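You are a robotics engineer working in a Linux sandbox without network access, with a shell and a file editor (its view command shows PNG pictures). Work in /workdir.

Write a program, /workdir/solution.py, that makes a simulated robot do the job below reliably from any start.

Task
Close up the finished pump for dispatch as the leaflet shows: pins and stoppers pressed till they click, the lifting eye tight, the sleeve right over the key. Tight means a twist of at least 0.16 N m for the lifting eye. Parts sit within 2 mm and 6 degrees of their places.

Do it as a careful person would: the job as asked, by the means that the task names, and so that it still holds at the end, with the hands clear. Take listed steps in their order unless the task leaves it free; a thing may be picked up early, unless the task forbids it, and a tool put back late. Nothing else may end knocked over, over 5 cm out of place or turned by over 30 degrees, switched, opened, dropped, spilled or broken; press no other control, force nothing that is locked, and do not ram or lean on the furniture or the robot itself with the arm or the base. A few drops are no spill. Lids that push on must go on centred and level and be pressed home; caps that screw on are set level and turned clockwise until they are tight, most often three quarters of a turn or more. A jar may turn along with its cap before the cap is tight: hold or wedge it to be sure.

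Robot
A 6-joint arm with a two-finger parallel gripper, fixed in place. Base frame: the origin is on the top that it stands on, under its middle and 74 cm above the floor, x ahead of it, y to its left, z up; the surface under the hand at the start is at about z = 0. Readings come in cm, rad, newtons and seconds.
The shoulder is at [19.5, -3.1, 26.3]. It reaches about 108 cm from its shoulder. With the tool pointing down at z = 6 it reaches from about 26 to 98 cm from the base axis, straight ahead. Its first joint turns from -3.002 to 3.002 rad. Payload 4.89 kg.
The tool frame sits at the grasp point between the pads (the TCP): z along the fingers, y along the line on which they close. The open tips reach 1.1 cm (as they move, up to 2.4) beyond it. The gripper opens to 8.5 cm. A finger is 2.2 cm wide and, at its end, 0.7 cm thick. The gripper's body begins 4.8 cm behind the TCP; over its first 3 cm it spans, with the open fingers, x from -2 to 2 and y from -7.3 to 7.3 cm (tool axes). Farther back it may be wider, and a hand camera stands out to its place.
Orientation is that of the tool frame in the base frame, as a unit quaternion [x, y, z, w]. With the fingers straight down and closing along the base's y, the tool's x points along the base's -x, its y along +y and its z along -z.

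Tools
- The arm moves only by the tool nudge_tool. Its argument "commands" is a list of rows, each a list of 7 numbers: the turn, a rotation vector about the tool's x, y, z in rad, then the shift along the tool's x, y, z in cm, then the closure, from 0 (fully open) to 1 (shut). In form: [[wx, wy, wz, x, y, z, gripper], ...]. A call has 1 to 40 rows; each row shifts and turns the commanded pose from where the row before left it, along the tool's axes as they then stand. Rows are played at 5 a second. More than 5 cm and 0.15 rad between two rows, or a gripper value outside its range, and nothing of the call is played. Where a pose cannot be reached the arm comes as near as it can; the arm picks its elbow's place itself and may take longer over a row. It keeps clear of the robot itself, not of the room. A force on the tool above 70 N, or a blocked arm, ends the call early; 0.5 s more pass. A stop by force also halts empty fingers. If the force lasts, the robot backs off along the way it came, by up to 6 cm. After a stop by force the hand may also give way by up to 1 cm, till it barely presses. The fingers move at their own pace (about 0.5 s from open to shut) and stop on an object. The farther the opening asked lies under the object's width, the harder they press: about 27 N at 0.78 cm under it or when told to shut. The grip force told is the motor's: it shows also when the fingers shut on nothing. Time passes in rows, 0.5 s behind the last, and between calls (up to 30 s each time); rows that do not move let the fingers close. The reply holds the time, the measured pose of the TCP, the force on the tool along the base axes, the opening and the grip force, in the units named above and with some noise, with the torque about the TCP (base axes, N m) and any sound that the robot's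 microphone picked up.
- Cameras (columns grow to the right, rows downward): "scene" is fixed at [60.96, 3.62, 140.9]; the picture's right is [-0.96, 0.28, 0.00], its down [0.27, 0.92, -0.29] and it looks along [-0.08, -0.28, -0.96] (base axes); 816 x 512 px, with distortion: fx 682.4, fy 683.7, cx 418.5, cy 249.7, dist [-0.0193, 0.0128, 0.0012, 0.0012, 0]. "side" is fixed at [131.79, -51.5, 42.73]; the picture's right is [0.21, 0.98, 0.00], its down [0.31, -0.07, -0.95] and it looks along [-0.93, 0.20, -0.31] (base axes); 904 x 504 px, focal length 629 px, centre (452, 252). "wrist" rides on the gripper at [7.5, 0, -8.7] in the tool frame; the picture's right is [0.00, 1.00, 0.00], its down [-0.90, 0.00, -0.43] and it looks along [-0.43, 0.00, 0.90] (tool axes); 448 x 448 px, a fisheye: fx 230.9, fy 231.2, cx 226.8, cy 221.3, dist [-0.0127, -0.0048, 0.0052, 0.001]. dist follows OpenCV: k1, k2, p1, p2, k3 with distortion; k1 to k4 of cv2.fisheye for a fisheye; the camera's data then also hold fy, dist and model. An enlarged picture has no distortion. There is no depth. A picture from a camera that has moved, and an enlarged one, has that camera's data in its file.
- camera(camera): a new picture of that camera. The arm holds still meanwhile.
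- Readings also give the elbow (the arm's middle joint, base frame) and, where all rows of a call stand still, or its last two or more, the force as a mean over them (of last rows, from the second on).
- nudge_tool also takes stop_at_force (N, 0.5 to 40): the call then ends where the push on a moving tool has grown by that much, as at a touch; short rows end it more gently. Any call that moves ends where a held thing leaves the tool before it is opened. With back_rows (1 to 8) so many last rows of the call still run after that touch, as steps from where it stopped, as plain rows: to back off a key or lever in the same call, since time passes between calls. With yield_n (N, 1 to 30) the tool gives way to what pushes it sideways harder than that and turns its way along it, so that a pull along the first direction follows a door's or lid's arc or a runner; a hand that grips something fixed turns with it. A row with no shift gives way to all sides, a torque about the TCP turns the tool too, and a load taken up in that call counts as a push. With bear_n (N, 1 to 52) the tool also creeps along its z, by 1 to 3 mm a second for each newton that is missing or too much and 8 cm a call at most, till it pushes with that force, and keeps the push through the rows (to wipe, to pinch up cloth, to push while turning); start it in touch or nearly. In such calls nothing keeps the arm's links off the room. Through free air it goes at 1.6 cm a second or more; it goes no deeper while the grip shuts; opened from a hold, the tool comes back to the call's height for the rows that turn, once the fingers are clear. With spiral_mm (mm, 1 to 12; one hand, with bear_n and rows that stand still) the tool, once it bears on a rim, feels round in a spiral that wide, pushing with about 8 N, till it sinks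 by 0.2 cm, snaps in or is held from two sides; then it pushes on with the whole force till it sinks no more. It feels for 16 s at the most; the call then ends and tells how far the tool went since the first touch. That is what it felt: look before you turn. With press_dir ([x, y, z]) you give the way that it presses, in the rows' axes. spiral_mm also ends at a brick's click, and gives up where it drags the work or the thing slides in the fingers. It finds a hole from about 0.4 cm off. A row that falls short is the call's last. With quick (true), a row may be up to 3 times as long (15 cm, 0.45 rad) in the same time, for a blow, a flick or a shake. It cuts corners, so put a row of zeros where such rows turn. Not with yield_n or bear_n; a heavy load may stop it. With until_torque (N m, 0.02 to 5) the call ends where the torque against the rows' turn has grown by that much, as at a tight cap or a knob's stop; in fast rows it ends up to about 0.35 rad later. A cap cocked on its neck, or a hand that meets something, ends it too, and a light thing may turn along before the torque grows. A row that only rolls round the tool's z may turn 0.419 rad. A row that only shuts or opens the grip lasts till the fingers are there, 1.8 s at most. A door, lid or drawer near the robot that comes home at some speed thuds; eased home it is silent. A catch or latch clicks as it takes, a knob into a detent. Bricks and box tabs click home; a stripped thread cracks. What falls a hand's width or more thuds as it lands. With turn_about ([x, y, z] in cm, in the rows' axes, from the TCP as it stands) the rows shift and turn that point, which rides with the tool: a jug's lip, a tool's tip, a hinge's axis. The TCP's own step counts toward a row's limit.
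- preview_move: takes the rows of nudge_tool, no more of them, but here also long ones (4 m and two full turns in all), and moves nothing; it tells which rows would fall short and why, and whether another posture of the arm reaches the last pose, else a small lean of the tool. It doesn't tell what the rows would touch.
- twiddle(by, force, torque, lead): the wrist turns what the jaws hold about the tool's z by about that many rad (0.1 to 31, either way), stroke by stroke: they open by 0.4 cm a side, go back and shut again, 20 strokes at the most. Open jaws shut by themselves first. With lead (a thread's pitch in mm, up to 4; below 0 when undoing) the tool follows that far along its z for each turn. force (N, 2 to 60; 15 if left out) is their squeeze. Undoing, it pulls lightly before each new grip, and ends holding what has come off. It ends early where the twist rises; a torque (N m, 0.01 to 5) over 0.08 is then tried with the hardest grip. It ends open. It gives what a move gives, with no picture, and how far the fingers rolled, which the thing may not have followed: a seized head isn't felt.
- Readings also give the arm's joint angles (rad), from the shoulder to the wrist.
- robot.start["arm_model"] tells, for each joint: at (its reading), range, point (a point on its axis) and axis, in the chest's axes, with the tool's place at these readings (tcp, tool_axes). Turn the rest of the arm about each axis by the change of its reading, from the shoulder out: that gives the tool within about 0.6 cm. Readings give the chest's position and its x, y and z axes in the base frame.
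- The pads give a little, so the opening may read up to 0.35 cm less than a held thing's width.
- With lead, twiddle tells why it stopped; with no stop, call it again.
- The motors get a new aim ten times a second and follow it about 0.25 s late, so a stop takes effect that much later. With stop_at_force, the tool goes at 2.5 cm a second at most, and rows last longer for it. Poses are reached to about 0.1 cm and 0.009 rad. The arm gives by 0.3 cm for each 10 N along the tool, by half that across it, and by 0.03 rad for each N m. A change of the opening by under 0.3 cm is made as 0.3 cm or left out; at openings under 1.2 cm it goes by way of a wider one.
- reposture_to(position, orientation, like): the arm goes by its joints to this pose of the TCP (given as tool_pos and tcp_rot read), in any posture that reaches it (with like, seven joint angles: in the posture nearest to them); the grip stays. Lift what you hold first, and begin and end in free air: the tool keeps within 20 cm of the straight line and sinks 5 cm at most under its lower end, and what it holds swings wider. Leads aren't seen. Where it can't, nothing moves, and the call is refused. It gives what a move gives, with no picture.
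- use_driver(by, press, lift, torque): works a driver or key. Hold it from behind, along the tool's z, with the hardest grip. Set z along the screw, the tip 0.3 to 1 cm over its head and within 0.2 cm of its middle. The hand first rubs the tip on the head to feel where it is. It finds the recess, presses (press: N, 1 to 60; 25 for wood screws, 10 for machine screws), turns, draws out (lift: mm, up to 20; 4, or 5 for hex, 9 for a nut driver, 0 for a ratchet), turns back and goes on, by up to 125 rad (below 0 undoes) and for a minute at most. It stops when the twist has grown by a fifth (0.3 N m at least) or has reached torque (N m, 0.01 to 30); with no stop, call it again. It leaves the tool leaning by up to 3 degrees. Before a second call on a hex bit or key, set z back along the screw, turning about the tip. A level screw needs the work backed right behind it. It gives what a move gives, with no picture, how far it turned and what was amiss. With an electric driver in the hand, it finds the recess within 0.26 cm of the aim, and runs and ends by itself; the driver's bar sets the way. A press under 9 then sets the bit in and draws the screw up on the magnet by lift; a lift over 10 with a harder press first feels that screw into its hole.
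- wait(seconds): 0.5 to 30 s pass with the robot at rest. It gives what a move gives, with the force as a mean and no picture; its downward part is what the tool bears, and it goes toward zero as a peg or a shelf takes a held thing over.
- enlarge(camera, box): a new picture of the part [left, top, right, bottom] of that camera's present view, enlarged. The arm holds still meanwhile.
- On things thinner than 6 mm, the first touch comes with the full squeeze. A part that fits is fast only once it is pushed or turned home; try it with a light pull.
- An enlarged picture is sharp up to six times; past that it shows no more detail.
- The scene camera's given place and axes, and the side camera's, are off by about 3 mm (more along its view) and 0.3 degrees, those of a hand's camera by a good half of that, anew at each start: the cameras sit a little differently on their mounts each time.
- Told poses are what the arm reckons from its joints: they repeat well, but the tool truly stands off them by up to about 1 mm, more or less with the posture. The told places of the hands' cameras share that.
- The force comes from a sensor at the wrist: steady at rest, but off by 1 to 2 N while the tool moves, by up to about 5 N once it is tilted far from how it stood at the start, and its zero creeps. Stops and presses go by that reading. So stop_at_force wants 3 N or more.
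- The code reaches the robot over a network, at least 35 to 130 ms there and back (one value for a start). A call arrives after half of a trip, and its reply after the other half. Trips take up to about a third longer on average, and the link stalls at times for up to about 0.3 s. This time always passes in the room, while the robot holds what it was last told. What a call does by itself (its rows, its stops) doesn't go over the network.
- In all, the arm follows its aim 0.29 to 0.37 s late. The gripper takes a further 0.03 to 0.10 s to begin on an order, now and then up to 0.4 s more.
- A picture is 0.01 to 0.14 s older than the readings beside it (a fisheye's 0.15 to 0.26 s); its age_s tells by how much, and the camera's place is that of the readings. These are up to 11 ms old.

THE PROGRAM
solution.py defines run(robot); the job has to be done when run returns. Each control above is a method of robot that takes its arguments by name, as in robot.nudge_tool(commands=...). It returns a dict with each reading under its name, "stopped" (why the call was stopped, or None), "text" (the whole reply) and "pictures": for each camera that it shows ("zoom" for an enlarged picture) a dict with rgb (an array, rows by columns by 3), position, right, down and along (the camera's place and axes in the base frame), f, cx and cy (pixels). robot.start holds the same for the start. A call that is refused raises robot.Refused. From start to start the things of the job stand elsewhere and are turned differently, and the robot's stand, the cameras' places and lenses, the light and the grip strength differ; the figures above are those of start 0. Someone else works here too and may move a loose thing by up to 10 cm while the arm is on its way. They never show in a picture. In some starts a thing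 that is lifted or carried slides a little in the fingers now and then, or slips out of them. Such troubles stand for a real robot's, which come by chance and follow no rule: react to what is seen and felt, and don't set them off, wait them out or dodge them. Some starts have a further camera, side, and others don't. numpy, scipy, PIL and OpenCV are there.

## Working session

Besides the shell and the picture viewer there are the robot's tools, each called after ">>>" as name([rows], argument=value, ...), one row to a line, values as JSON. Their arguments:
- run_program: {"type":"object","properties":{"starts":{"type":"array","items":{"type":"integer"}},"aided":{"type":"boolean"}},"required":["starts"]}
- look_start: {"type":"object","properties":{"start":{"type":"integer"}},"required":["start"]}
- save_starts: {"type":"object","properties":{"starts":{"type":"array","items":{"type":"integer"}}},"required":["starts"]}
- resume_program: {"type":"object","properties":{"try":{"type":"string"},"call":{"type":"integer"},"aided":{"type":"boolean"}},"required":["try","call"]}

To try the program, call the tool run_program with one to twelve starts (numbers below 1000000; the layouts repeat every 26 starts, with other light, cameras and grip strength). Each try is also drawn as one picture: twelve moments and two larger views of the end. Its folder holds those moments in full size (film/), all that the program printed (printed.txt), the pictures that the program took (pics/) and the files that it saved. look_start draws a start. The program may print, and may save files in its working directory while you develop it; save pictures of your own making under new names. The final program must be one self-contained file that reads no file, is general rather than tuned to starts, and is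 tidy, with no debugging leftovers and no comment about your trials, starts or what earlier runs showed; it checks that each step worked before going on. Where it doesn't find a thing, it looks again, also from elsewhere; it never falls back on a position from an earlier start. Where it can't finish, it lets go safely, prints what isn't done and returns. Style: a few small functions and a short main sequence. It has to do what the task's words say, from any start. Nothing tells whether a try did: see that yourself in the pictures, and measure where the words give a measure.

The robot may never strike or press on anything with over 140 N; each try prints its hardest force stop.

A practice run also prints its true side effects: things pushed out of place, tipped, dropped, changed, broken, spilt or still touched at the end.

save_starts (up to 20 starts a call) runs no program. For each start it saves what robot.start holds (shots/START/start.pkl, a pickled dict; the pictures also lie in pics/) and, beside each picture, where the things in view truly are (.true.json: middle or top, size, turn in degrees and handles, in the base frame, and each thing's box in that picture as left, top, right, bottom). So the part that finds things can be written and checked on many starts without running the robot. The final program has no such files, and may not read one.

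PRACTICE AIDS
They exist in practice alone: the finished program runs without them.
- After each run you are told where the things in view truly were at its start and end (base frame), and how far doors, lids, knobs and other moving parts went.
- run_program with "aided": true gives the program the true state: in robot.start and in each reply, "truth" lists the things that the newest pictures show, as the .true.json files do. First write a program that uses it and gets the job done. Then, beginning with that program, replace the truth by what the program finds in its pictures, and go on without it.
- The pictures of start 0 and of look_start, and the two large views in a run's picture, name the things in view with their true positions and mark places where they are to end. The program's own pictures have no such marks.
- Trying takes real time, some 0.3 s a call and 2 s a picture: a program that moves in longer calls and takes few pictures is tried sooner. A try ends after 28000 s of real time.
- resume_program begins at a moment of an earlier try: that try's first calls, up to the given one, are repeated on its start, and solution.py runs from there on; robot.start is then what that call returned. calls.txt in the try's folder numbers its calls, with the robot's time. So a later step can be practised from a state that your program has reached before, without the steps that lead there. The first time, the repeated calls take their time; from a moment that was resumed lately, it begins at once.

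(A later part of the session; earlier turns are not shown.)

```bash
cd /workdir; ls; ls src x; wc -l src/*; cat build.sh; cat src/a_geometry.py src/b_models.py
```

```text
__pycache__
build.sh
cal12.pkl
cal6.pkl
cl.py
cv.py
dev.py
dims.py
ed.py
ef.py
fix.pkl
lay.pkl
lay.py
leaf12.pkl
lg.py
mk.py
old
pics
q.py
runs
sh.py
shots
solution.py
sq.py
src
start0
t1.py
t10.py
t11.py
t2.py
t3.py
t4.py
t5.py
t6.py
t7.py
t8.py
t9.py
tools.py
v
vw.py
x
zs.py
src:
a_geometry.py
b_models.py
c_vision.py
d_body.py
e_arm.py
f_parts.py
g_plan.py
h_find.py
i_skills.py

x:
e1.py
e2.py
e3.py
e4.py
e5.py
e6.py
log.py
res.py
  168 src/a_geometry.py
   93 src/b_models.py
  226 src/c_vision.py
  186 src/d_body.py
  102 src/e_arm.py
  120 src/f_parts.py
  130 src/g_plan.py
  236 src/h_find.py
  373 src/i_skills.py
 1634 total
#!/bin/bash
# build.sh [extra files]: concatenates the modules (and development extras) into solution.py
cd /workdir; cat src/[a-w]_*.py "$@" > solution.py; python -m py_compile solution.py && wc -l solution.py
"""Closes up the pump as its leaflet shows: seals, covers, pins, stoppers, eye, key and sleeve.

Things are found by fitting their outlines to pictures.  Grasps and paths are chosen against a
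model of the bench and of the arm, and each part is set in by feel and then looked at.
Lengths are in cm, angles in rad and forces in N.  A pose is a 4 x 4 matrix.
"""
import itertools
import math
from dataclasses import dataclass, field

import cv2
import numpy as np
from numpy.linalg import inv, norm
from scipy.optimize import least_squares
from scipy.sparse.csgraph import shortest_path
from scipy.spatial.transform import Rotation

X, Y, Z = np.eye(3)
PI = math.pi


class Setback(Exception):
    """A step did not work; the message tells how."""


# ---------------------------------------------------------------- geometry

def pose(place=(0, 0, 0), turn=(0, 0, 0)):
    result = np.eye(4)
    result[:3, :3] = cv2.Rodrigues(np.array(turn, float))[0]
    result[:3, 3] = place
    return result


def frame(x, z, place):
    """The pose at place with these x and z axes."""
    return np.vstack([np.column_stack([x, np.cross(z, x), z, place]), [0, 0, 0, 1]])


def spins(count):
    """So many poses, evenly turned about z."""
    return np.array([pose(turn=2 * PI * i / count * Z) for i in range(count)])


def apply(poses, points):
    return points @ poses[..., :3, :3].swapaxes(-1, -2) + poses[..., None, :3, 3]


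def unit(vectors):
    return vectors / (norm(vectors, axis=-1, keepdims=True) + 1e-12)


def turn_between(a, b):
    """The rotation vector from pose a to pose b, in a's axes."""
    return Rotation.from_matrix(a[:3, :3].T @ b[:3, :3]).as_rotvec()


def grid(reach, step):
    """Level offsets within a disc."""
    ticks = step * np.arange(-(reach // step), reach // step + 1)
    return np.array([(x, y, 0) for x in ticks for y in ticks if math.hypot(x, y) <= reach])


def loop(half_x, half_y, corner, z):
    """A closed line round a rectangle with rounded corners."""
    angles = np.arange(4)[:, None] * PI / 2 + np.linspace(0, PI / 2, 13)
    x = np.array([[1], [-1], [-1], [1]]) * (half_x - corner) + corner * np.cos(angles)
    y = np.array([[1], [1], [-1], [-1]]) * (half_y - corner) + corner * np.sin(angles)
    points = np.column_stack([x.ravel(), y.ravel(), np.full(x.size, z)])
    return np.vstack([points, points[:1]])


def circle(radius, z, x=0.0, y=0.0):
    return loop(radius, radius, radius, z) + (x, y, 0)


@dataclass
class Block:
    """A rectangle with rounded corners, drawn out along the z of its frame."""
    half_x: float
    half_y: float
    corner: float
    bottom: float
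    top: float
    at: np.ndarray = field(default_factory=pose)
    bore: float = 0.0
    bevel: float = 0.0

    def distance(self, points):
        local = apply(inv(self.at), points)
        x = abs(local[:, 0]) - self.half_x + self.corner
        y = abs(local[:, 1]) - self.half_y + self.corner
        across = np.hypot(x.clip(0), y.clip(0)) + np.maximum(x, y).clip(None, 0) - self.corner
        if self.bore:
            across = np.maximum(across, self.bore - np.hypot(local[:, 0], local[:, 1]))
        along = np.maximum(self.bottom - local[:, 2], local[:, 2] - self.top)
        return np.hypot(across.clip(0), along.clip(0)) + np.maximum(across, along).clip(None, 0)

    def lines(self):
        """The block's rims, and its upright edges as tubes: (points, tube radius) for each."""
        a, b, r, cut = self.half_x, self.half_y, self.corner, self.bevel
        rims = [loop(a, b, r, self.bottom + cut), loop(a, b, r, self.top - cut)]
        if cut:
            rims += [loop(a - cut, b - cut, max(r - cut, 0), z) for z in (self.bottom, self.top)]
        if self.bore:
            rims += [circle(self.bore, z) for z in (self.bottom + cut, self.top - cut)]
        corners = sorted({(i * (a - r), j * (b - r)) for i in (-1, 1) for j in (-1, 1)})
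        tubes = [np.array([(x, y, self.bottom + cut), (x, y, self.top - cut)]) for x, y in corners]
        return [(apply(self.at, p), 0) for p in rims] + [(apply(self.at, p), r) for p in tubes]


def rod(radius, bottom, top, **more):
    return Block(radius, radius, radius, bottom, top, **more)


class Shape:
    """Solid blocks and the lines that show in a picture; grain is the size of a telling detail."""

    def __init__(self, grain, drawn=(), plain=(), lines=(), tubes=()):
        self.grain, self.blocks = grain, [*drawn, *plain]
        corners = np.vstack([points for block in self.blocks for points, _ in block.lines()])
        self.centre = (corners.min(0) + corners.max(0)) / 2
        self.radius = norm(corners - self.centre, axis=1).max()
        self.corners = corners
        self.skin = corners[np.unique(corners // (self.radius / 3), axis=0, return_index=True)[1]]
        strokes = [line for block in drawn for line in block.lines()]
        strokes += [(np.array(line, float), 0) for line in lines] + list(tubes)
        self.marks = np.vstack([np.empty((0, 7)), *(self.marks_along(*s) for s in strokes)])

    def marks_along(self, points, radius):
        """Evenly spaced rows of place, direction and signed tube radius along a line."""
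        run = np.r_[0, np.cumsum(norm(np.diff(points, axis=0), axis=1))]
        count = max(1, round(run[-1] / min(0.35, 1.5 * self.grain)))
        stops = (np.arange(count) + 0.5) * run[-1] / count
        before, after = (np.column_stack([np.interp(stops + step, run, c) for c in points.T])
                         for step in (-0.04, 0.04))
        marks = np.hstack([(before + after) / 2, unit(after - before)])
        return np.vstack([np.c_[marks, np.full(count, r)] for r in sorted({radius, -radius})])


@dataclass(eq=False)
class Thing:
    """A shape at a pose."""
    name: str
    shape: Shape
    pose: np.ndarray

    @property
    def centre(self):
        return apply(self.pose, self.shape.centre[None])[0]

    def at(self, new_pose):
        return Thing(self.name, self.shape, new_pose)


def distances(things, points, limit):
    """How far each point is from the nearest thing, up to limit; negative inside."""
    flat = points.reshape(-1, 3)
    result = np.full(len(flat), float(limit))
    low, high = flat.min(0, initial=np.inf), flat.max(0, initial=-np.inf)
    for thing in things:
        centre, reach = thing.centre, thing.shape.radius + limit
        if norm(centre - centre.clip(low, high)) < reach:
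            near = np.flatnonzero(((flat - centre) ** 2).sum(1) < reach ** 2)
            local = (flat[near] - thing.pose[:3, 3]) @ thing.pose[:3, :3]
            for block in thing.shape.blocks:
                result[near] = np.minimum(result[near], block.distance(local))
    return result.reshape(points.shape[:-1])


# ---------------------------------------------------------------- the things of the job
# A part's frame lies in the face on which it is seated, with z pointing out of its seat.

TOP = 13.2                                            # the pump's upper faces
KEYWAY, SMALL_PORT, BOSS, LARGE_PORT, VENTS = -13.25, -4.85, 0.75, 7.15, 13.55    # along its x
LARGE_HOLES = [(x, y) for x in (-1.8, 1.8) for y in (-3.5, 3.5)]
SMALL_HOLES = [(0, -2.9), (0, 2.9)]
PIN_HOLES = ([(LARGE_PORT + x, y) for x, y in LARGE_HOLES]
             + [(SMALL_PORT + x, y) for x, y in SMALL_HOLES])
STOPPER_HOLES = [(VENTS, -2.1), (VENTS, 2.1)]
RACK_HOLES = [(x, y) for x in (-5.7, -1.9, 1.9) for y in (-2, 2)]
AXLE = pose(6.2 * Z, PI / 2 * Y)                      # z runs along the shaft
EYE_RING = pose(2.2 * Z, PI / 2 * Y)
BOARD = pose(-9.65 * Y, math.radians(62) * X)         # the leaflet's leaning face


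def pump_shape():
    large, small, boss, vents = (pose(x * X) for x in (LARGE_PORT, SMALL_PORT, BOSS, VENTS))
    discs = [(2, -10.92), (3.98, -9.85), (5.78, -9.37), (5.78, -8.35)]
    return Shape(
        0.35,
        drawn=[rod(1.5, -15.82, -10.9, at=AXLE, bevel=0.1)],
        plain=[rod(1.95, -10.9, -9.9, at=AXLE), rod(3.9, -9.9, -9.3, at=AXLE),
               rod(5.75, -9.35, -8.3, at=AXLE), rod(5.3, -8.3, 15.8, at=AXLE),
               Block(2.95, 4.74, 0.8, 7, TOP, large, bore=2.5), rod(1.52, 9, TOP, at=boss),
               Block(2.35, 4.04, 0.8, 7, TOP, small, bore=1.8),
               Block(1.35, 3.55, 0.8, 9, TOP - 0.1, vents),
               *(Block(1.5, 5.9, 0, 0, 2, pose(x * X)) for x in (-6.5, 11))],
        lines=[apply(large, loop(2.95, 4.74, 0.8, TOP)), apply(small, loop(2.35, 4.04, 0.8, TOP)),
               apply(vents, loop(1.35, 3.55, 0.8, TOP - 0.1)), loop(2.05, 0.55, 0, 7.6) + KEYWAY * X,
               circle(2.5, TOP, LARGE_PORT), circle(1.78, TOP - 0.5, LARGE_PORT),
               circle(1.8, TOP, SMALL_PORT), circle(1.08, TOP - 0.5, SMALL_PORT),
               circle(1.52, TOP, BOSS), circle(0.49, TOP, BOSS),
               *(circle(0.44, TOP, *hole) for hole in PIN_HOLES),
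               *(circle(0.68, TOP - 0.1, *hole) for hole in STOPPER_HOLES),
               *(apply(AXLE, circle(*disc)) for disc in discs)])


def leaflet_shape():
    rows = [[(-20, v, 0), (20, v, 0)] for v in (1, 14.2, 27.3)]
    columns = [[(u, 1, 0), (u, 27.3, 0)] for u in range(-20, 21, 8)]
    return Shape(0.45, plain=[Block(21, 15, 0, -1, 0, BOARD @ pose(15 * Y)),
                              Block(21, 3, 0, 0, 18, pose(7 * Y))],
                 lines=[apply(BOARD, np.array(line)) for line in rows + columns])


def seal_shape(radius, squashed=1.0):
    return Shape(0.1, [rod(radius, 0.05, 0.42, bore=radius - 0.55, at=np.diag([1, squashed, 1, 1]))])


def cover_shape(half_x, half_y, spigot, holes):
    return Shape(0.15, [Block(half_x, half_y, 0.8, 0, 0.5, bevel=0.07), rod(1, 0.35, 2.1, bevel=0.15)],
                 [rod(spigot, -0.8, 0)], [circle(0.43, 0.43, *hole) for hole in holes])


def plug_shape(head, high, shank, long):
    """A head on a shank, each given by its radius and length, and bevelled at its free end."""
    return Shape(0.08, [rod(head, 0, high - 0.15)],
                 [rod(head - 0.13, 0, high), rod(shank, 0.15 - long, 0), rod(shank - 0.13, -long, 0)],
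                 [circle(head - 0.13, high), circle(shank - 0.13, -long)],
                 [(np.outer([0.15 - long, 0], Z), shank)])


def sleeve_shape():
    corners = 2.706 * spins(16)[1::2, :3, 0]
    rims = [np.vstack([corners, corners[:1]]) + z * Z for z in (0.1, 6.2)]
    return Shape(0.15, plain=[Block(2.5, 1.035, 0, 0, 6.3, at) for at in spins(8)[:4]],
                 lines=[*rims, *([c + 0.1 * Z, c + 6.2 * Z] for c in corners), circle(2.2, 0)])


MOUTH = Shape(0.15, plain=[rod(2.2, 0, 0.1)], lines=[circle(2.2, 0)])       # the sleeve's open end
SHAPES = {
    'pump': pump_shape(),
    'leaflet': leaflet_shape(),
    'rest': Shape(0.2, [Block(8.5, 3, 0.2, 0, 0.35), Block(0.75, 2.7, 0, 0, 1.35, pose(-5.2 * X)),
                        Block(0.7, 2, 0, 0, 1.35, pose(1.2 * X)),
                        Block(1.4, 0.45, 0, 0, 1.35, pose(6.2 * X))]),
    'rack': Shape(0.2, [Block(7.7, 3.8, 0.2, 0, 2.1)],
                  lines=[circle(0.44, 2.1, *hole) for hole in [*RACK_HOLES, (5.7, 0)]]),
    'large seal': seal_shape(2.4),
    'small seal': seal_shape(1.7),
    'large cover': cover_shape(2.8, 4.6, 1.7, LARGE_HOLES),
    'small cover': cover_shape(2.2, 3.9, 1.0, SMALL_HOLES),
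    'pin': plug_shape(0.7, 1.2, 0.375, 1.6),
    'stopper': plug_shape(0.98, 1.4, 0.64, 0.8),
    'eye': Shape(0.1, [rod(0.5, -1.3, 0), rod(1.2, 0, 0.3)],
                 [rod(1.8, -0.3, 0.3, at=EYE_RING, bore=1.15)],
                 tubes=[(apply(EYE_RING, circle(1.46, 0)), 0.44)]),
    'key': Shape(0.1, [Block(2, 0.5, 0.05, 0, 0.9)]),
    'sleeve': sleeve_shape(),
}
```

```bash
cd /workdir; cat src/c_vision.py src/d_body.py
```

```text
# ---------------------------------------------------------------- fitting outlines to pictures

def blurred(numbers, blur):
    real, imag = (cv2.GaussianBlur(np.float32(p), (0, 0), blur) for p in (numbers.real, numbers.imag))
    return real + 1j * imag


class Picture:
    """An undistorted picture and its camera's pose (x to the right, y down, z ahead)."""

    def __init__(self, shot, camera_pose, screens=()):
        self.pose, self.focal, self.middle = camera_pose, shot['f'], np.array([shot['cx'], shot['cy']])
        self.rgb = shot['rgb'].astype(np.float32)
        self.smooth, self.size = cv2.GaussianBlur(self.rgb, (0, 0), 0.8), np.array(self.rgb.shape[1::-1])
        self.screens = list(screens)                  # parts of the robot that hide things
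        self.fields = {}

    @property
    def eye(self):
        return self.pose[:3, 3]

    def project(self, points):
        local = (points - self.eye) @ self.pose[:3, :3]
        return self.middle + self.focal * local[..., :2] / local[..., 2:].clip(1e-3)

    def shows(self, points, border=3):
        pixels = self.project(points)
        return ((pixels > border) & (pixels < self.size - border)).all(-1)

    def place_of(self, pixels, height):
        """The points at this height that these pixels show."""
        rays = np.c_[(pixels - self.middle) / self.focal, np.ones(len(pixels))] @ self.pose[:3, :3].T
        return self.eye + rays * (height - self.eye[2]) / rays[:, 2:].clip(None, -1e-3)

    def pixels_per_cm(self, place):
        return self.focal / max((place - self.eye) @ self.pose[:3, 2], 1)

    def blueness(self, points):
        column, row = self.project(points).clip(0, self.size - 1).astype(int).T
        red, _, blue = np.log(self.smooth[row, column] + 10).T
        return np.median(blue - red)

    def hidden(self, points, things):
        """Which points lie behind the things or behind the robot's own parts."""
        steps = np.r_[0.1 * 1.45 ** np.arange(8), np.arange(2, 24, 0.7)]
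        rays = points[:, None] + unit(self.eye - points)[:, None] * steps[:, None]
        return distances([*things, *self.screens], rays, 0).min(1) < -0.02

    def edge_field(self, blur):
        """For each pixel the edge's direction as a doubled angle, near length 1 where it is clear."""
        blur = 0.8 * 1.2 ** max(0, round(math.log(blur / 0.8, 1.2)))
        if blur not in self.fields:
            smooth = cv2.GaussianBlur(np.log(self.rgb + 20), (0, 0), blur)
            slope = cv2.Sobel(smooth, -1, 1, 0) + 1j * cv2.Sobel(smooth, -1, 0, 1)
            doubled = blurred((slope ** 2).sum(2), 0.6 * blur) * (blur / 8) ** 2
            faint = max(0.012 ** 2, 4 * np.median(abs(doubled[::4, ::4])))
            self.fields[blur] = np.pad((doubled / (abs(doubled) + faint))[1:-1, 1:-1], 1)
        return self.fields[blur]


def outline(things, picture, screens=(), most=1000):
    """The visible bits of the things' outlines, each as two points close together."""
    bits = []
    for thing in things:
        marks = thing.shape.marks[::1 + len(thing.shape.marks) // most]
        points, along = apply(thing.pose, marks[:, :3]), marks[:, 3:6] @ thing.pose[:3, :3].T
        points += marks[:, 6:] * unit(np.cross(along, picture.eye - points))
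        bits.append(np.stack([points - 0.01 * along, points + 0.01 * along], 1))
    bits = np.concatenate(bits)
    return bits[~picture.hidden(bits.mean(1), [*things, *screens])]


def shown(bits, picture):
    return bits[picture.shows(bits[:, 0])]


def normals_of(pixel_pairs):
    """Each bit's normal in the picture, and how much it counts, foreshortened as it is."""
    along = pixel_pairs[:, 1] - pixel_pairs[:, 0]
    lengths = norm(along, axis=1)
    return unit(along[:, ::-1] * (-1, 1)), lengths / lengths.max(initial=1e-9)


def agreement(bits, picture, edges, offsets=np.zeros((1, 3))):
    """How well the outline, moved by each offset, follows the edges, taking its weakest direction."""
    normals, weights = normals_of(picture.project(bits))
    pixels = picture.project(bits[:, 0] + offsets[:, None]).clip(0, picture.size - 1).astype(int)
    follows = (edges[pixels[..., 1], pixels[..., 0]] * (normals @ (1, -1j)) ** 2).real
    shares = weights[:, None] * (0.05 + (normals @ spins(12)[:6, :2, 0].T) ** 2)
    return (follows @ shares / (shares.sum(0) + 1)).min(1)


def search(guesses, picture, offsets, blur, screens=()):
    """Of these alike things, each moved by any of the offsets, the one that fits best."""
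    edges, best = picture.edge_field(blur * picture.pixels_per_cm(guesses[0].centre)), (-1, guesses[0])
    for guess in guesses:
        scores = agreement(outline([guess], picture, screens, 200), picture, edges, offsets)
        if scores.max() > best[0]:
            best = scores.max(), guess.at(pose(offsets[scores.argmax()]) @ guess.pose)
    return best[1]


def nearest_edges(picture, pixel_pairs, reach):
    """For each bit of outline the clearest edge within reach pixels: place, normal and weight."""
    middles, (normals, weights) = pixel_pairs.mean(1), normals_of(pixel_pairs)
    steps = np.arange(-reach - 1, reach + 1.01, 0.5)
    path = (middles[:, None] + steps[:, None] * normals[:, None] - 0.5).astype(np.float32)
    colours = cv2.remap(picture.smooth, path, None, cv2.INTER_LINEAR, borderMode=cv2.BORDER_REPLICATE)
    slope = norm(colours[:, 2:] - colours[:, :-2], axis=2)
    left, here, right, steps = slope[:, :-2], slope[:, 1:-1], slope[:, 2:], steps[2:-2]
    peaks = (here >= left) * (here >= right) * here
    best = np.arange(len(peaks)), (peaks * np.exp(-0.7 * (steps / reach) ** 2)).argmax(1)
    between = (left - right)[best] / (2 * (left - 2 * here + right)[best] - 1e-6)
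    offsets = steps[best[1]] + 0.5 * between.clip(-1, 1)
    return middles + offsets[:, None] * normals, normals, weights * ((peaks[best] - 2) / 8).clip(0, 1)


def align(things, pictures, pivot, slack, reach, screens=()):
    """The motion that fits the things, as one body, to the pictures, from up to reach away.

    slack holds the likely errors: shift and turn in the pivot's axes.
    """
    basis = np.diag(slack)[np.array(slack) > 0]
    views = [(p, shown(outline(things, p, screens), p)) for p in pictures]
    views = [(p, bits) for p, bits in views if len(bits) > 5]

    def motion(amounts):
        return pivot @ pose(*np.split(amounts @ basis, 2)) @ inv(pivot)

    def drawn(amounts):
        return [picture.project(apply(motion(amounts), bits)) for picture, bits in views]

    amounts = np.zeros(len(basis))
    first = reach * pictures[0].pixels_per_cm(pivot[:3, 3])
    for pixels in np.geomspace(max(first, 2), 2, 6) if views else ():
        found = [nearest_edges(p, pairs, pixels) for (p, _), pairs in zip(views, drawn(amounts))]
        places, normals, weights = map(np.concatenate, zip(*found))
        weights *= min(1, 12 * len(views) / (weights.sum() + 1e-9))        # their errors go together
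        trials = amounts + np.vstack([0 * amounts, 0.01 * np.eye(len(basis))])
        misses = np.array([((np.concatenate(drawn(t)).mean(1) - places) * normals).sum(1) for t in trials])
        slopes, change = (misses[1:] - misses[0]) / 0.01, 0 * amounts
        for sharpness in range(2, 10):
            left = (misses[0] + change @ slopes) / max(0.7, pixels / sharpness)
            weighted = slopes * weights / (1 + left ** 2) ** 2
            change = -np.linalg.solve(weighted @ slopes.T + np.eye(len(basis)),
                                      weighted @ misses[0] + amounts)
        amounts = amounts + change
    return motion(amounts)


def match(thing, picture, screens=()):
    """How surely the picture shows the thing just where it is taken to be: 0 to 1."""
    blur = 0.4 * thing.shape.grain * picture.pixels_per_cm(thing.centre)
    bits, unscreened = (shown(outline([thing], picture, hiding), picture) for hiding in (screens, ()))
    seen = min(1, 1.6 * len(bits) / (len(unscreened) + 1))
    return seen * agreement(bits, picture, picture.edge_field(blur))[0]


def refined(thing, picture, pivot, slack, reach, screens=()):
    """The thing, aligned with the picture: (match, thing)."""
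    thing = thing.at(align([thing], [picture], pivot, slack, reach, screens) @ thing.pose)
    return match(thing, picture, screens), thing


def surest(sightings):
    return max(sightings, key=lambda sighting: sighting[0])


def best_of(guesses, picture, reach, screens=()):
    """The best of these guesses, slid and turned on its support to fit the picture: (match, thing)."""
    fits, grain = [], guesses[0].shape.grain
    for blur in (grain, 0.4 * grain):
        thing = search(guesses, picture, grid(reach, 2 * blur), blur, screens)
        slack = [3 * grain, 3 * grain, 0.01, 0, 0, 0.15]
        fits.append(refined(thing, picture, pose(thing.centre), slack, 3 * blur, screens))
        guesses, reach = [fits[0][1]], 4 * grain
        if fits[0][0] < 0.15:
            break
    return surest(fits)


# ---------------------------------------------------------------- where to try an outline

def tinted(hue, spread):
    """A cue for this hue (0 is red, blue a quarter turn on), against the bench's grey."""
    def cue(picture, scale):
        logs = np.log(cv2.blur(picture.rgb, (3, 3)) + 10)
        red, green, blue = np.moveaxis(logs - np.percentile(logs[::4, ::4], 70, axis=(0, 1)), 2, 0)
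        tint = red - green + 1j * (blue - green)
        return (abs(tint) > 0.3) & (abs(np.angle(tint * np.exp(-1j * hue))) < spread)
    return cue


def speck(sign, contrast, level):
    """A cue for what is narrow, and lighter (sign 1) or darker (-1) than the bench round it."""
    def cue(picture, scale):
        logs = np.log(cv2.GaussianBlur(picture.rgb[..., 0], (0, 0), 0.1 * scale) + 10)
        logs = sign * (logs - np.percentile(logs[::4, ::4], 60))
        disc = cv2.getStructuringElement(cv2.MORPH_ELLIPSE, (int(1.2 * scale) * 2 + 1,) * 2)
        return (cv2.morphologyEx(logs, cv2.MORPH_TOPHAT, disc) > contrast) & (logs > level)
    return cue


RED, ORANGE, YELLOW, BLUE = tinted(0, 0.35), tinted(-0.72, 0.3), tinted(-1.4, 0.35), tinted(2, 0.5)
PALE, DARK = speck(1, 0.08, -0.2), speck(-1, 0.25, 0.2)


def detailed(picture, scale):
    """A cue for where edges of several directions lie close together."""
    edges = picture.edge_field(1)
    return 2 * (cv2.GaussianBlur(abs(edges), (0, 0), 4) - abs(blurred(edges, 4)))


def spots(picture, shape, cue, height):
    """Places where the cue suggests a thing of this shape's size, the likeliest first."""
    scale = picture.pixels_per_cm(picture.place_of(picture.size[None] / 2, height)[0])
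    shrink = max(1, shape.radius * scale / 10)
    signs = cv2.resize(np.float32(cue(picture, scale)), None, fx=1 / shrink, fy=1 / shrink,
                       interpolation=cv2.INTER_AREA)
    signs, pixels = cv2.GaussianBlur(signs, (0, 0), 4), []
    while signs.max() > 0.2:
        pixels.append(cv2.minMaxLoc(signs)[3])
        cv2.circle(signs, pixels[-1], 9, 0, -1)
    return picture.place_of((np.reshape(pixels, (-1, 2)) + 0.5) * shrink, height)


# ---------------------------------------------------------------- the robot's body

SHOULDER = np.array([6.0, 0.0, 26.3])
UPPER_ARM, FOREARM, SIDESTEP, WRIST, HAND = 42.5, 39.2, 13.4, 10.0, 24.2
JOINT_RANGE = np.array([[-2.9, -1.6, 0.16, -1.1, 0.35, -3.0], [2.9, 1.9, 2.8, 4.7, 2.79, 3.0]])
BRUSH = 0.35                      # how far a finger may nudge a neighbour aside, if it must
HAND_CAMERA = frame(Y, unit(np.array([-0.43, 0, 0.903])), (7.5, 0, -8.7))
STAND = Thing('stand', Shape(1, plain=[Block(13.75, 17, 0, 6.5, 10, pose((0.75, -4.5, 0))),
                                       rod(11, 0, 10), rod(2.5, 10, 120, at=pose((-10, -16.5, 0)))]),
              pose())


def links(angles):
    """For rows of joint angles: tool poses, the arm's left, and its elbow, knuckle and wrist."""
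    q = angles.T[:, :, None]
    out = np.cos(q[0]) * X + np.sin(q[0]) * Y
    left = np.cross(Z, out)

    def lean(angle):
        return np.sin(angle) * out + np.cos(angle) * Z

    elbow = SHOULDER + UPPER_ARM * lean(q[1])
    knuckle = elbow + FOREARM * lean(q[1] + q[2])
    pitch = q[1] + q[2] - q[3]
    ahead = lean(pitch + PI / 2)
    wrist = knuckle + SIDESTEP * left + WRIST * ahead
    z = np.cos(q[4]) * left - np.sin(q[4]) * lean(pitch)
    x = -np.cos(q[5]) * ahead - np.sin(q[5]) * np.cross(z, ahead)
    tool = np.tile(np.eye(4), (len(z), 1, 1))
    tool[:, :3] = np.stack([x, np.cross(z, x), z, wrist + HAND * z], 2)
    return tool, left, elbow, knuckle, wrist


@np.errstate(invalid='ignore')
def joints(tool):
    """Joint angles for tool poses, in the posture with the elbow up; NaN where out of reach."""
    tool = np.reshape(tool, (-1, 4, 4))
    x, z = tool[:, :3, 0], tool[:, :3, 2]
    wrist = tool[:, :3, 3] - HAND * z - SHOULDER
    base = np.arctan2(wrist[:, 1], wrist[:, 0]) - np.arcsin(SIDESTEP / norm(wrist[:, :2], axis=1))
    out = np.outer(np.cos(base), X) + np.outer(np.sin(base), Y)
    pitch = np.arctan2(-(z * out).sum(1), -z[:, 2])
    ahead = np.cos(pitch)[:, None] * out - np.outer(np.sin(pitch), Z)
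    knuckle = wrist - WRIST * ahead
    far, high = (knuckle * out).sum(1), knuckle[:, 2]
    elbow = np.arccos((far ** 2 + high ** 2 - UPPER_ARM ** 2 - FOREARM ** 2) / (2 * UPPER_ARM * FOREARM))
    shoulder = np.arctan2(far, high) - np.angle(UPPER_ARM + FOREARM * np.exp(1j * elbow))
    sway = np.arccos((z * np.cross(Z, out)).sum(1))
    roll = np.arctan2(-(x * np.cross(z, ahead)).sum(1), -(x * ahead).sum(1))
    return np.column_stack([base, shoulder, elbow, shoulder + elbow - pitch, sway, roll])


def tip_reach(opening):
    """How far the fingertips reach beyond the tool point."""
    return 1.1 + 5.71 * (math.sqrt(1 - (opening / 11.42 - 0.1028) ** 2) - 0.7668)


def hand_balls(opening, held=None):
    """Balls (x, y, z, radius) that cover the hand, and what it holds, in the tool's frame."""
    tip, shut, inner = tip_reach(max(opening - 1, 0)), 1 - opening / 8.5, opening / 2
    knuckle = np.array([6.2 - 0.7 * shut ** 2, 2.35 * shut - 8.75])
    finger = [(x * (0.8 if y > 1 else 1.1), inner + y, tip - back, 0) for x in (-1, -0.33, 0.33, 1)
              for y, back in ((0, 0), (0.7, 0), (1.35, 0.4), (0, 1), (0.6, 0.8), (1.35, 1.3), (0, 2), (1.35, 2.3))]
    finger += [(x, *yz, 1.0) for x in (-0.6, 0.6)
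               for yz in np.linspace((inner + 2.5, tip - 5.1), knuckle, 4)]
    finger += [(x, *yz, 0.9) for x in (-1.2, 1.2)
               for yz in np.linspace((inner + 0.8, tip - 4.4), (1.5, -7.7), 3)]
    finger += [(0, 2, -6.8, 2.2), (-4.2, 0.5, -8.6, 1.9), (-4.2, 0.5, -11, 1.9)]
    body = [(8.2, 0, -9.5, 2.4), (5.5, 0, -11, 2), *((0, 0, -back, 4.4) for back in range(11, 29, 3))]
    load = [(*point, 0.2) for point in apply(held.pose, held.shape.skin)] if held else []
    return np.array([*finger, *(np.array(finger) * (1, -1, 1, 1)), *body, *load])


def fingers(tool, opening):
    """The two fingers as a thing that hides what is behind it."""
    tip = tip_reach(opening)
    blocks = [Block(half_x, thick, 0, tip - 6, tip - back, pose(side * (opening / 2 + thick) * Y))
              for half_x, thick, back in ((1.2, 0.7, -0.05), (2, 1.6, 3.5)) for side in (-1, 1)]
    return Thing('fingers', Shape(1, plain=blocks), tool)


def rod_distances(points, start, end):
    """From points (pose, ball, 3) to one line for each pose."""
    way, offsets = (end - start)[:, None], points - np.reshape(start, (-1, 1, 3))
    share = ((offsets * way).sum(2) / (way ** 2).sum(2)).clip(0, 1)
    return norm(offsets - share[..., None] * way, axis=2)


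def gaps(angles, hand, things):
    """For each row of joint angles, each ball's gap to the things, to the bench and to the arm."""
    tool, left, elbow, knuckle, wrist = links(angles)
    bend, side = knuckle + SIDESTEP * left, 13.8 * left
    outer = np.concatenate([np.linspace(knuckle - left, bend + left, 5, axis=1),
                            np.linspace(bend, wrist, 3, axis=1)[:, 1:]], 1)
    inner = np.concatenate([np.linspace(elbow, knuckle, 9, axis=1)[:, :-1],
                            np.linspace(elbow, SHOULDER + 0 * side, 7, axis=1)[:, :-2] + side[:, None]], 1)
    balls = np.concatenate([apply(tool, hand[:, :3]), outer, inner], 1)
    radii = np.r_[hand[:, 3], [5] * 7, [6] * 13]
    bulky = np.flatnonzero(radii[:-13] > 0.5)
    to_arm = [rod_distances(balls[:, bulky], start, end) - radius for start, end, radius in (
        (SHOULDER - 16 * Z, SHOULDER + 0 * side, 9), (SHOULDER, SHOULDER + 1.09 * side, 9),
        (SHOULDER + side, elbow + side, 7.5))]
    to_forearm = rod_distances(balls[:, bulky], elbow, knuckle) - 6 + 99 * (bulky >= len(hand))
    return (distances(things, balls, 8) - radii, balls[..., 2] - radii,
            np.min([*to_arm, to_forearm], 0) - radii[bulky])


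def crowding(tools, hand, things):
    """For each tool pose, how awkward it is for the arm; infinite where it can't be taken."""
    angles = joints(tools)
    spare = np.minimum(angles - JOINT_RANGE[0], JOINT_RANGE[1] - angles)
    fit = np.flatnonzero((spare > 0).all(1))
    cost = np.full(len(angles), np.inf)
    if len(fit):
        to_things, to_bench, to_arm = gaps(angles[fit], hand, things)
        bulk = np.r_[hand[:, 3].clip(0, 1), np.ones(to_things.shape[1] - len(hand))]
        nearest = np.minimum(to_things, to_bench)
        clear = (nearest > -BRUSH * (bulk == 0)).all(1) & (to_arm.min(1) > 0)
        cost[fit] = np.where(clear, 0, np.inf) + (
            np.exp(-to_things.clip(0) / 0.35) @ bulk ** 0.5 + np.exp(-to_bench.clip(0) / 0.35) @ bulk
            + 20 * (0.08 - nearest.min(1)).clip(0)
            + 3 * np.exp(-to_arm.min(1).clip(0) / 1.5) + np.exp(-spare[fit] / 0.12).sum(1))
    return cost.reshape(np.shape(tools)[:-2])


# ---------------------------------------------------------------- paths

def raised(tool, up, back=0.0):
    return pose(up * Z) @ tool @ pose(-back * Z)


def sweep(start, end):
    """Joint angles from start to end, about a row of commands apart."""
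    tools = links(np.linspace(start, end, 9))[0]
    steps = [max(norm(b[:3, 3] - a[:3, 3]) / 4.4, norm(turn_between(a, b)) / 0.135)
             for a, b in zip(tools, tools[1:])]
    return np.linspace(start, end, math.ceil(8 * max(steps)) + 2)


def stopovers(start, goal):
    """Joint angles through which a path may lead: above and behind its ends, and high up."""
    ends = joints([start, goal])
    between = links(np.linspace(*ends, 5))[0]
    tools = [raised(tool, up, back) for tool in (start, goal)
             for up, back in ((4, 0), (0, 6), (9, 0), (9, 9), (16, 0), (0, 16), (28, 0))]
    tools += [raised(tool, up) for tool in between[1:4] for up in (7, 14, 24)]
    aloft = [(q[0], shoulder, 1.65 - shoulder, 1.65, PI / 2, q[5])
             for q in np.linspace(*ends, 3) for shoulder in (0.0, 0.3)]
    angles = np.vstack([joints(tools), aloft])
    return np.vstack([ends, angles[((angles > JOINT_RANGE[0]) & (angles < JOINT_RANGE[1])).all(1)]])


def clear_order(nodes, hand, things, needed):
    """The shortest chain of joint angles from the first node to the second that keeps these gaps."""
    lengths = 0.1 + norm((nodes[:, None] - nodes) * (1.3, 1.5, 1, 0.6, 0.6, 0.3), axis=2)
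    checked = set()
    while (before := shortest_path(lengths, indices=0, return_predecessors=True)[1])[1] >= 0:
        order = [1]
        while order[0]:
            order.insert(0, before[order[0]])
        unchecked = set(zip(order, order[1:])) - checked
        if not unchecked:
            return nodes[order]
        for a, b in unchecked:
            angles = np.linspace(nodes[a], nodes[b], 2 * len(sweep(nodes[a], nodes[b])))
            if all(gap.min() > least for gap, least in zip(gaps(angles, hand, things), needed)):
                checked.add((a, b))
            else:
                lengths[a, b] = lengths[b, a] = 0
    return None


def route(start, goal, hand, things):
    """Tool poses that lead from start to goal clear of everything."""
    nodes = stopovers(start, goal)
    if np.isnan(nodes).any():
        raise Setback('a place is out of reach')
    spare = np.column_stack([gap.min(1) for gap in gaps(nodes, hand, things)])
    for wanted in ((1.6, 5, 2), (0.6, 1, 0.5)):       # gaps to things, to the bench and to the arm
        needed = np.minimum(wanted, spare[:2].min(0) - 0.15)
        chain = clear_order(nodes[(spare > needed).all(1)], hand, things, needed)
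        if chain is not None:
            return [tool for a, b in zip(chain, chain[1:]) for tool in links(sweep(a, b))[0]]
    raise Setback('there is no clear way')
```

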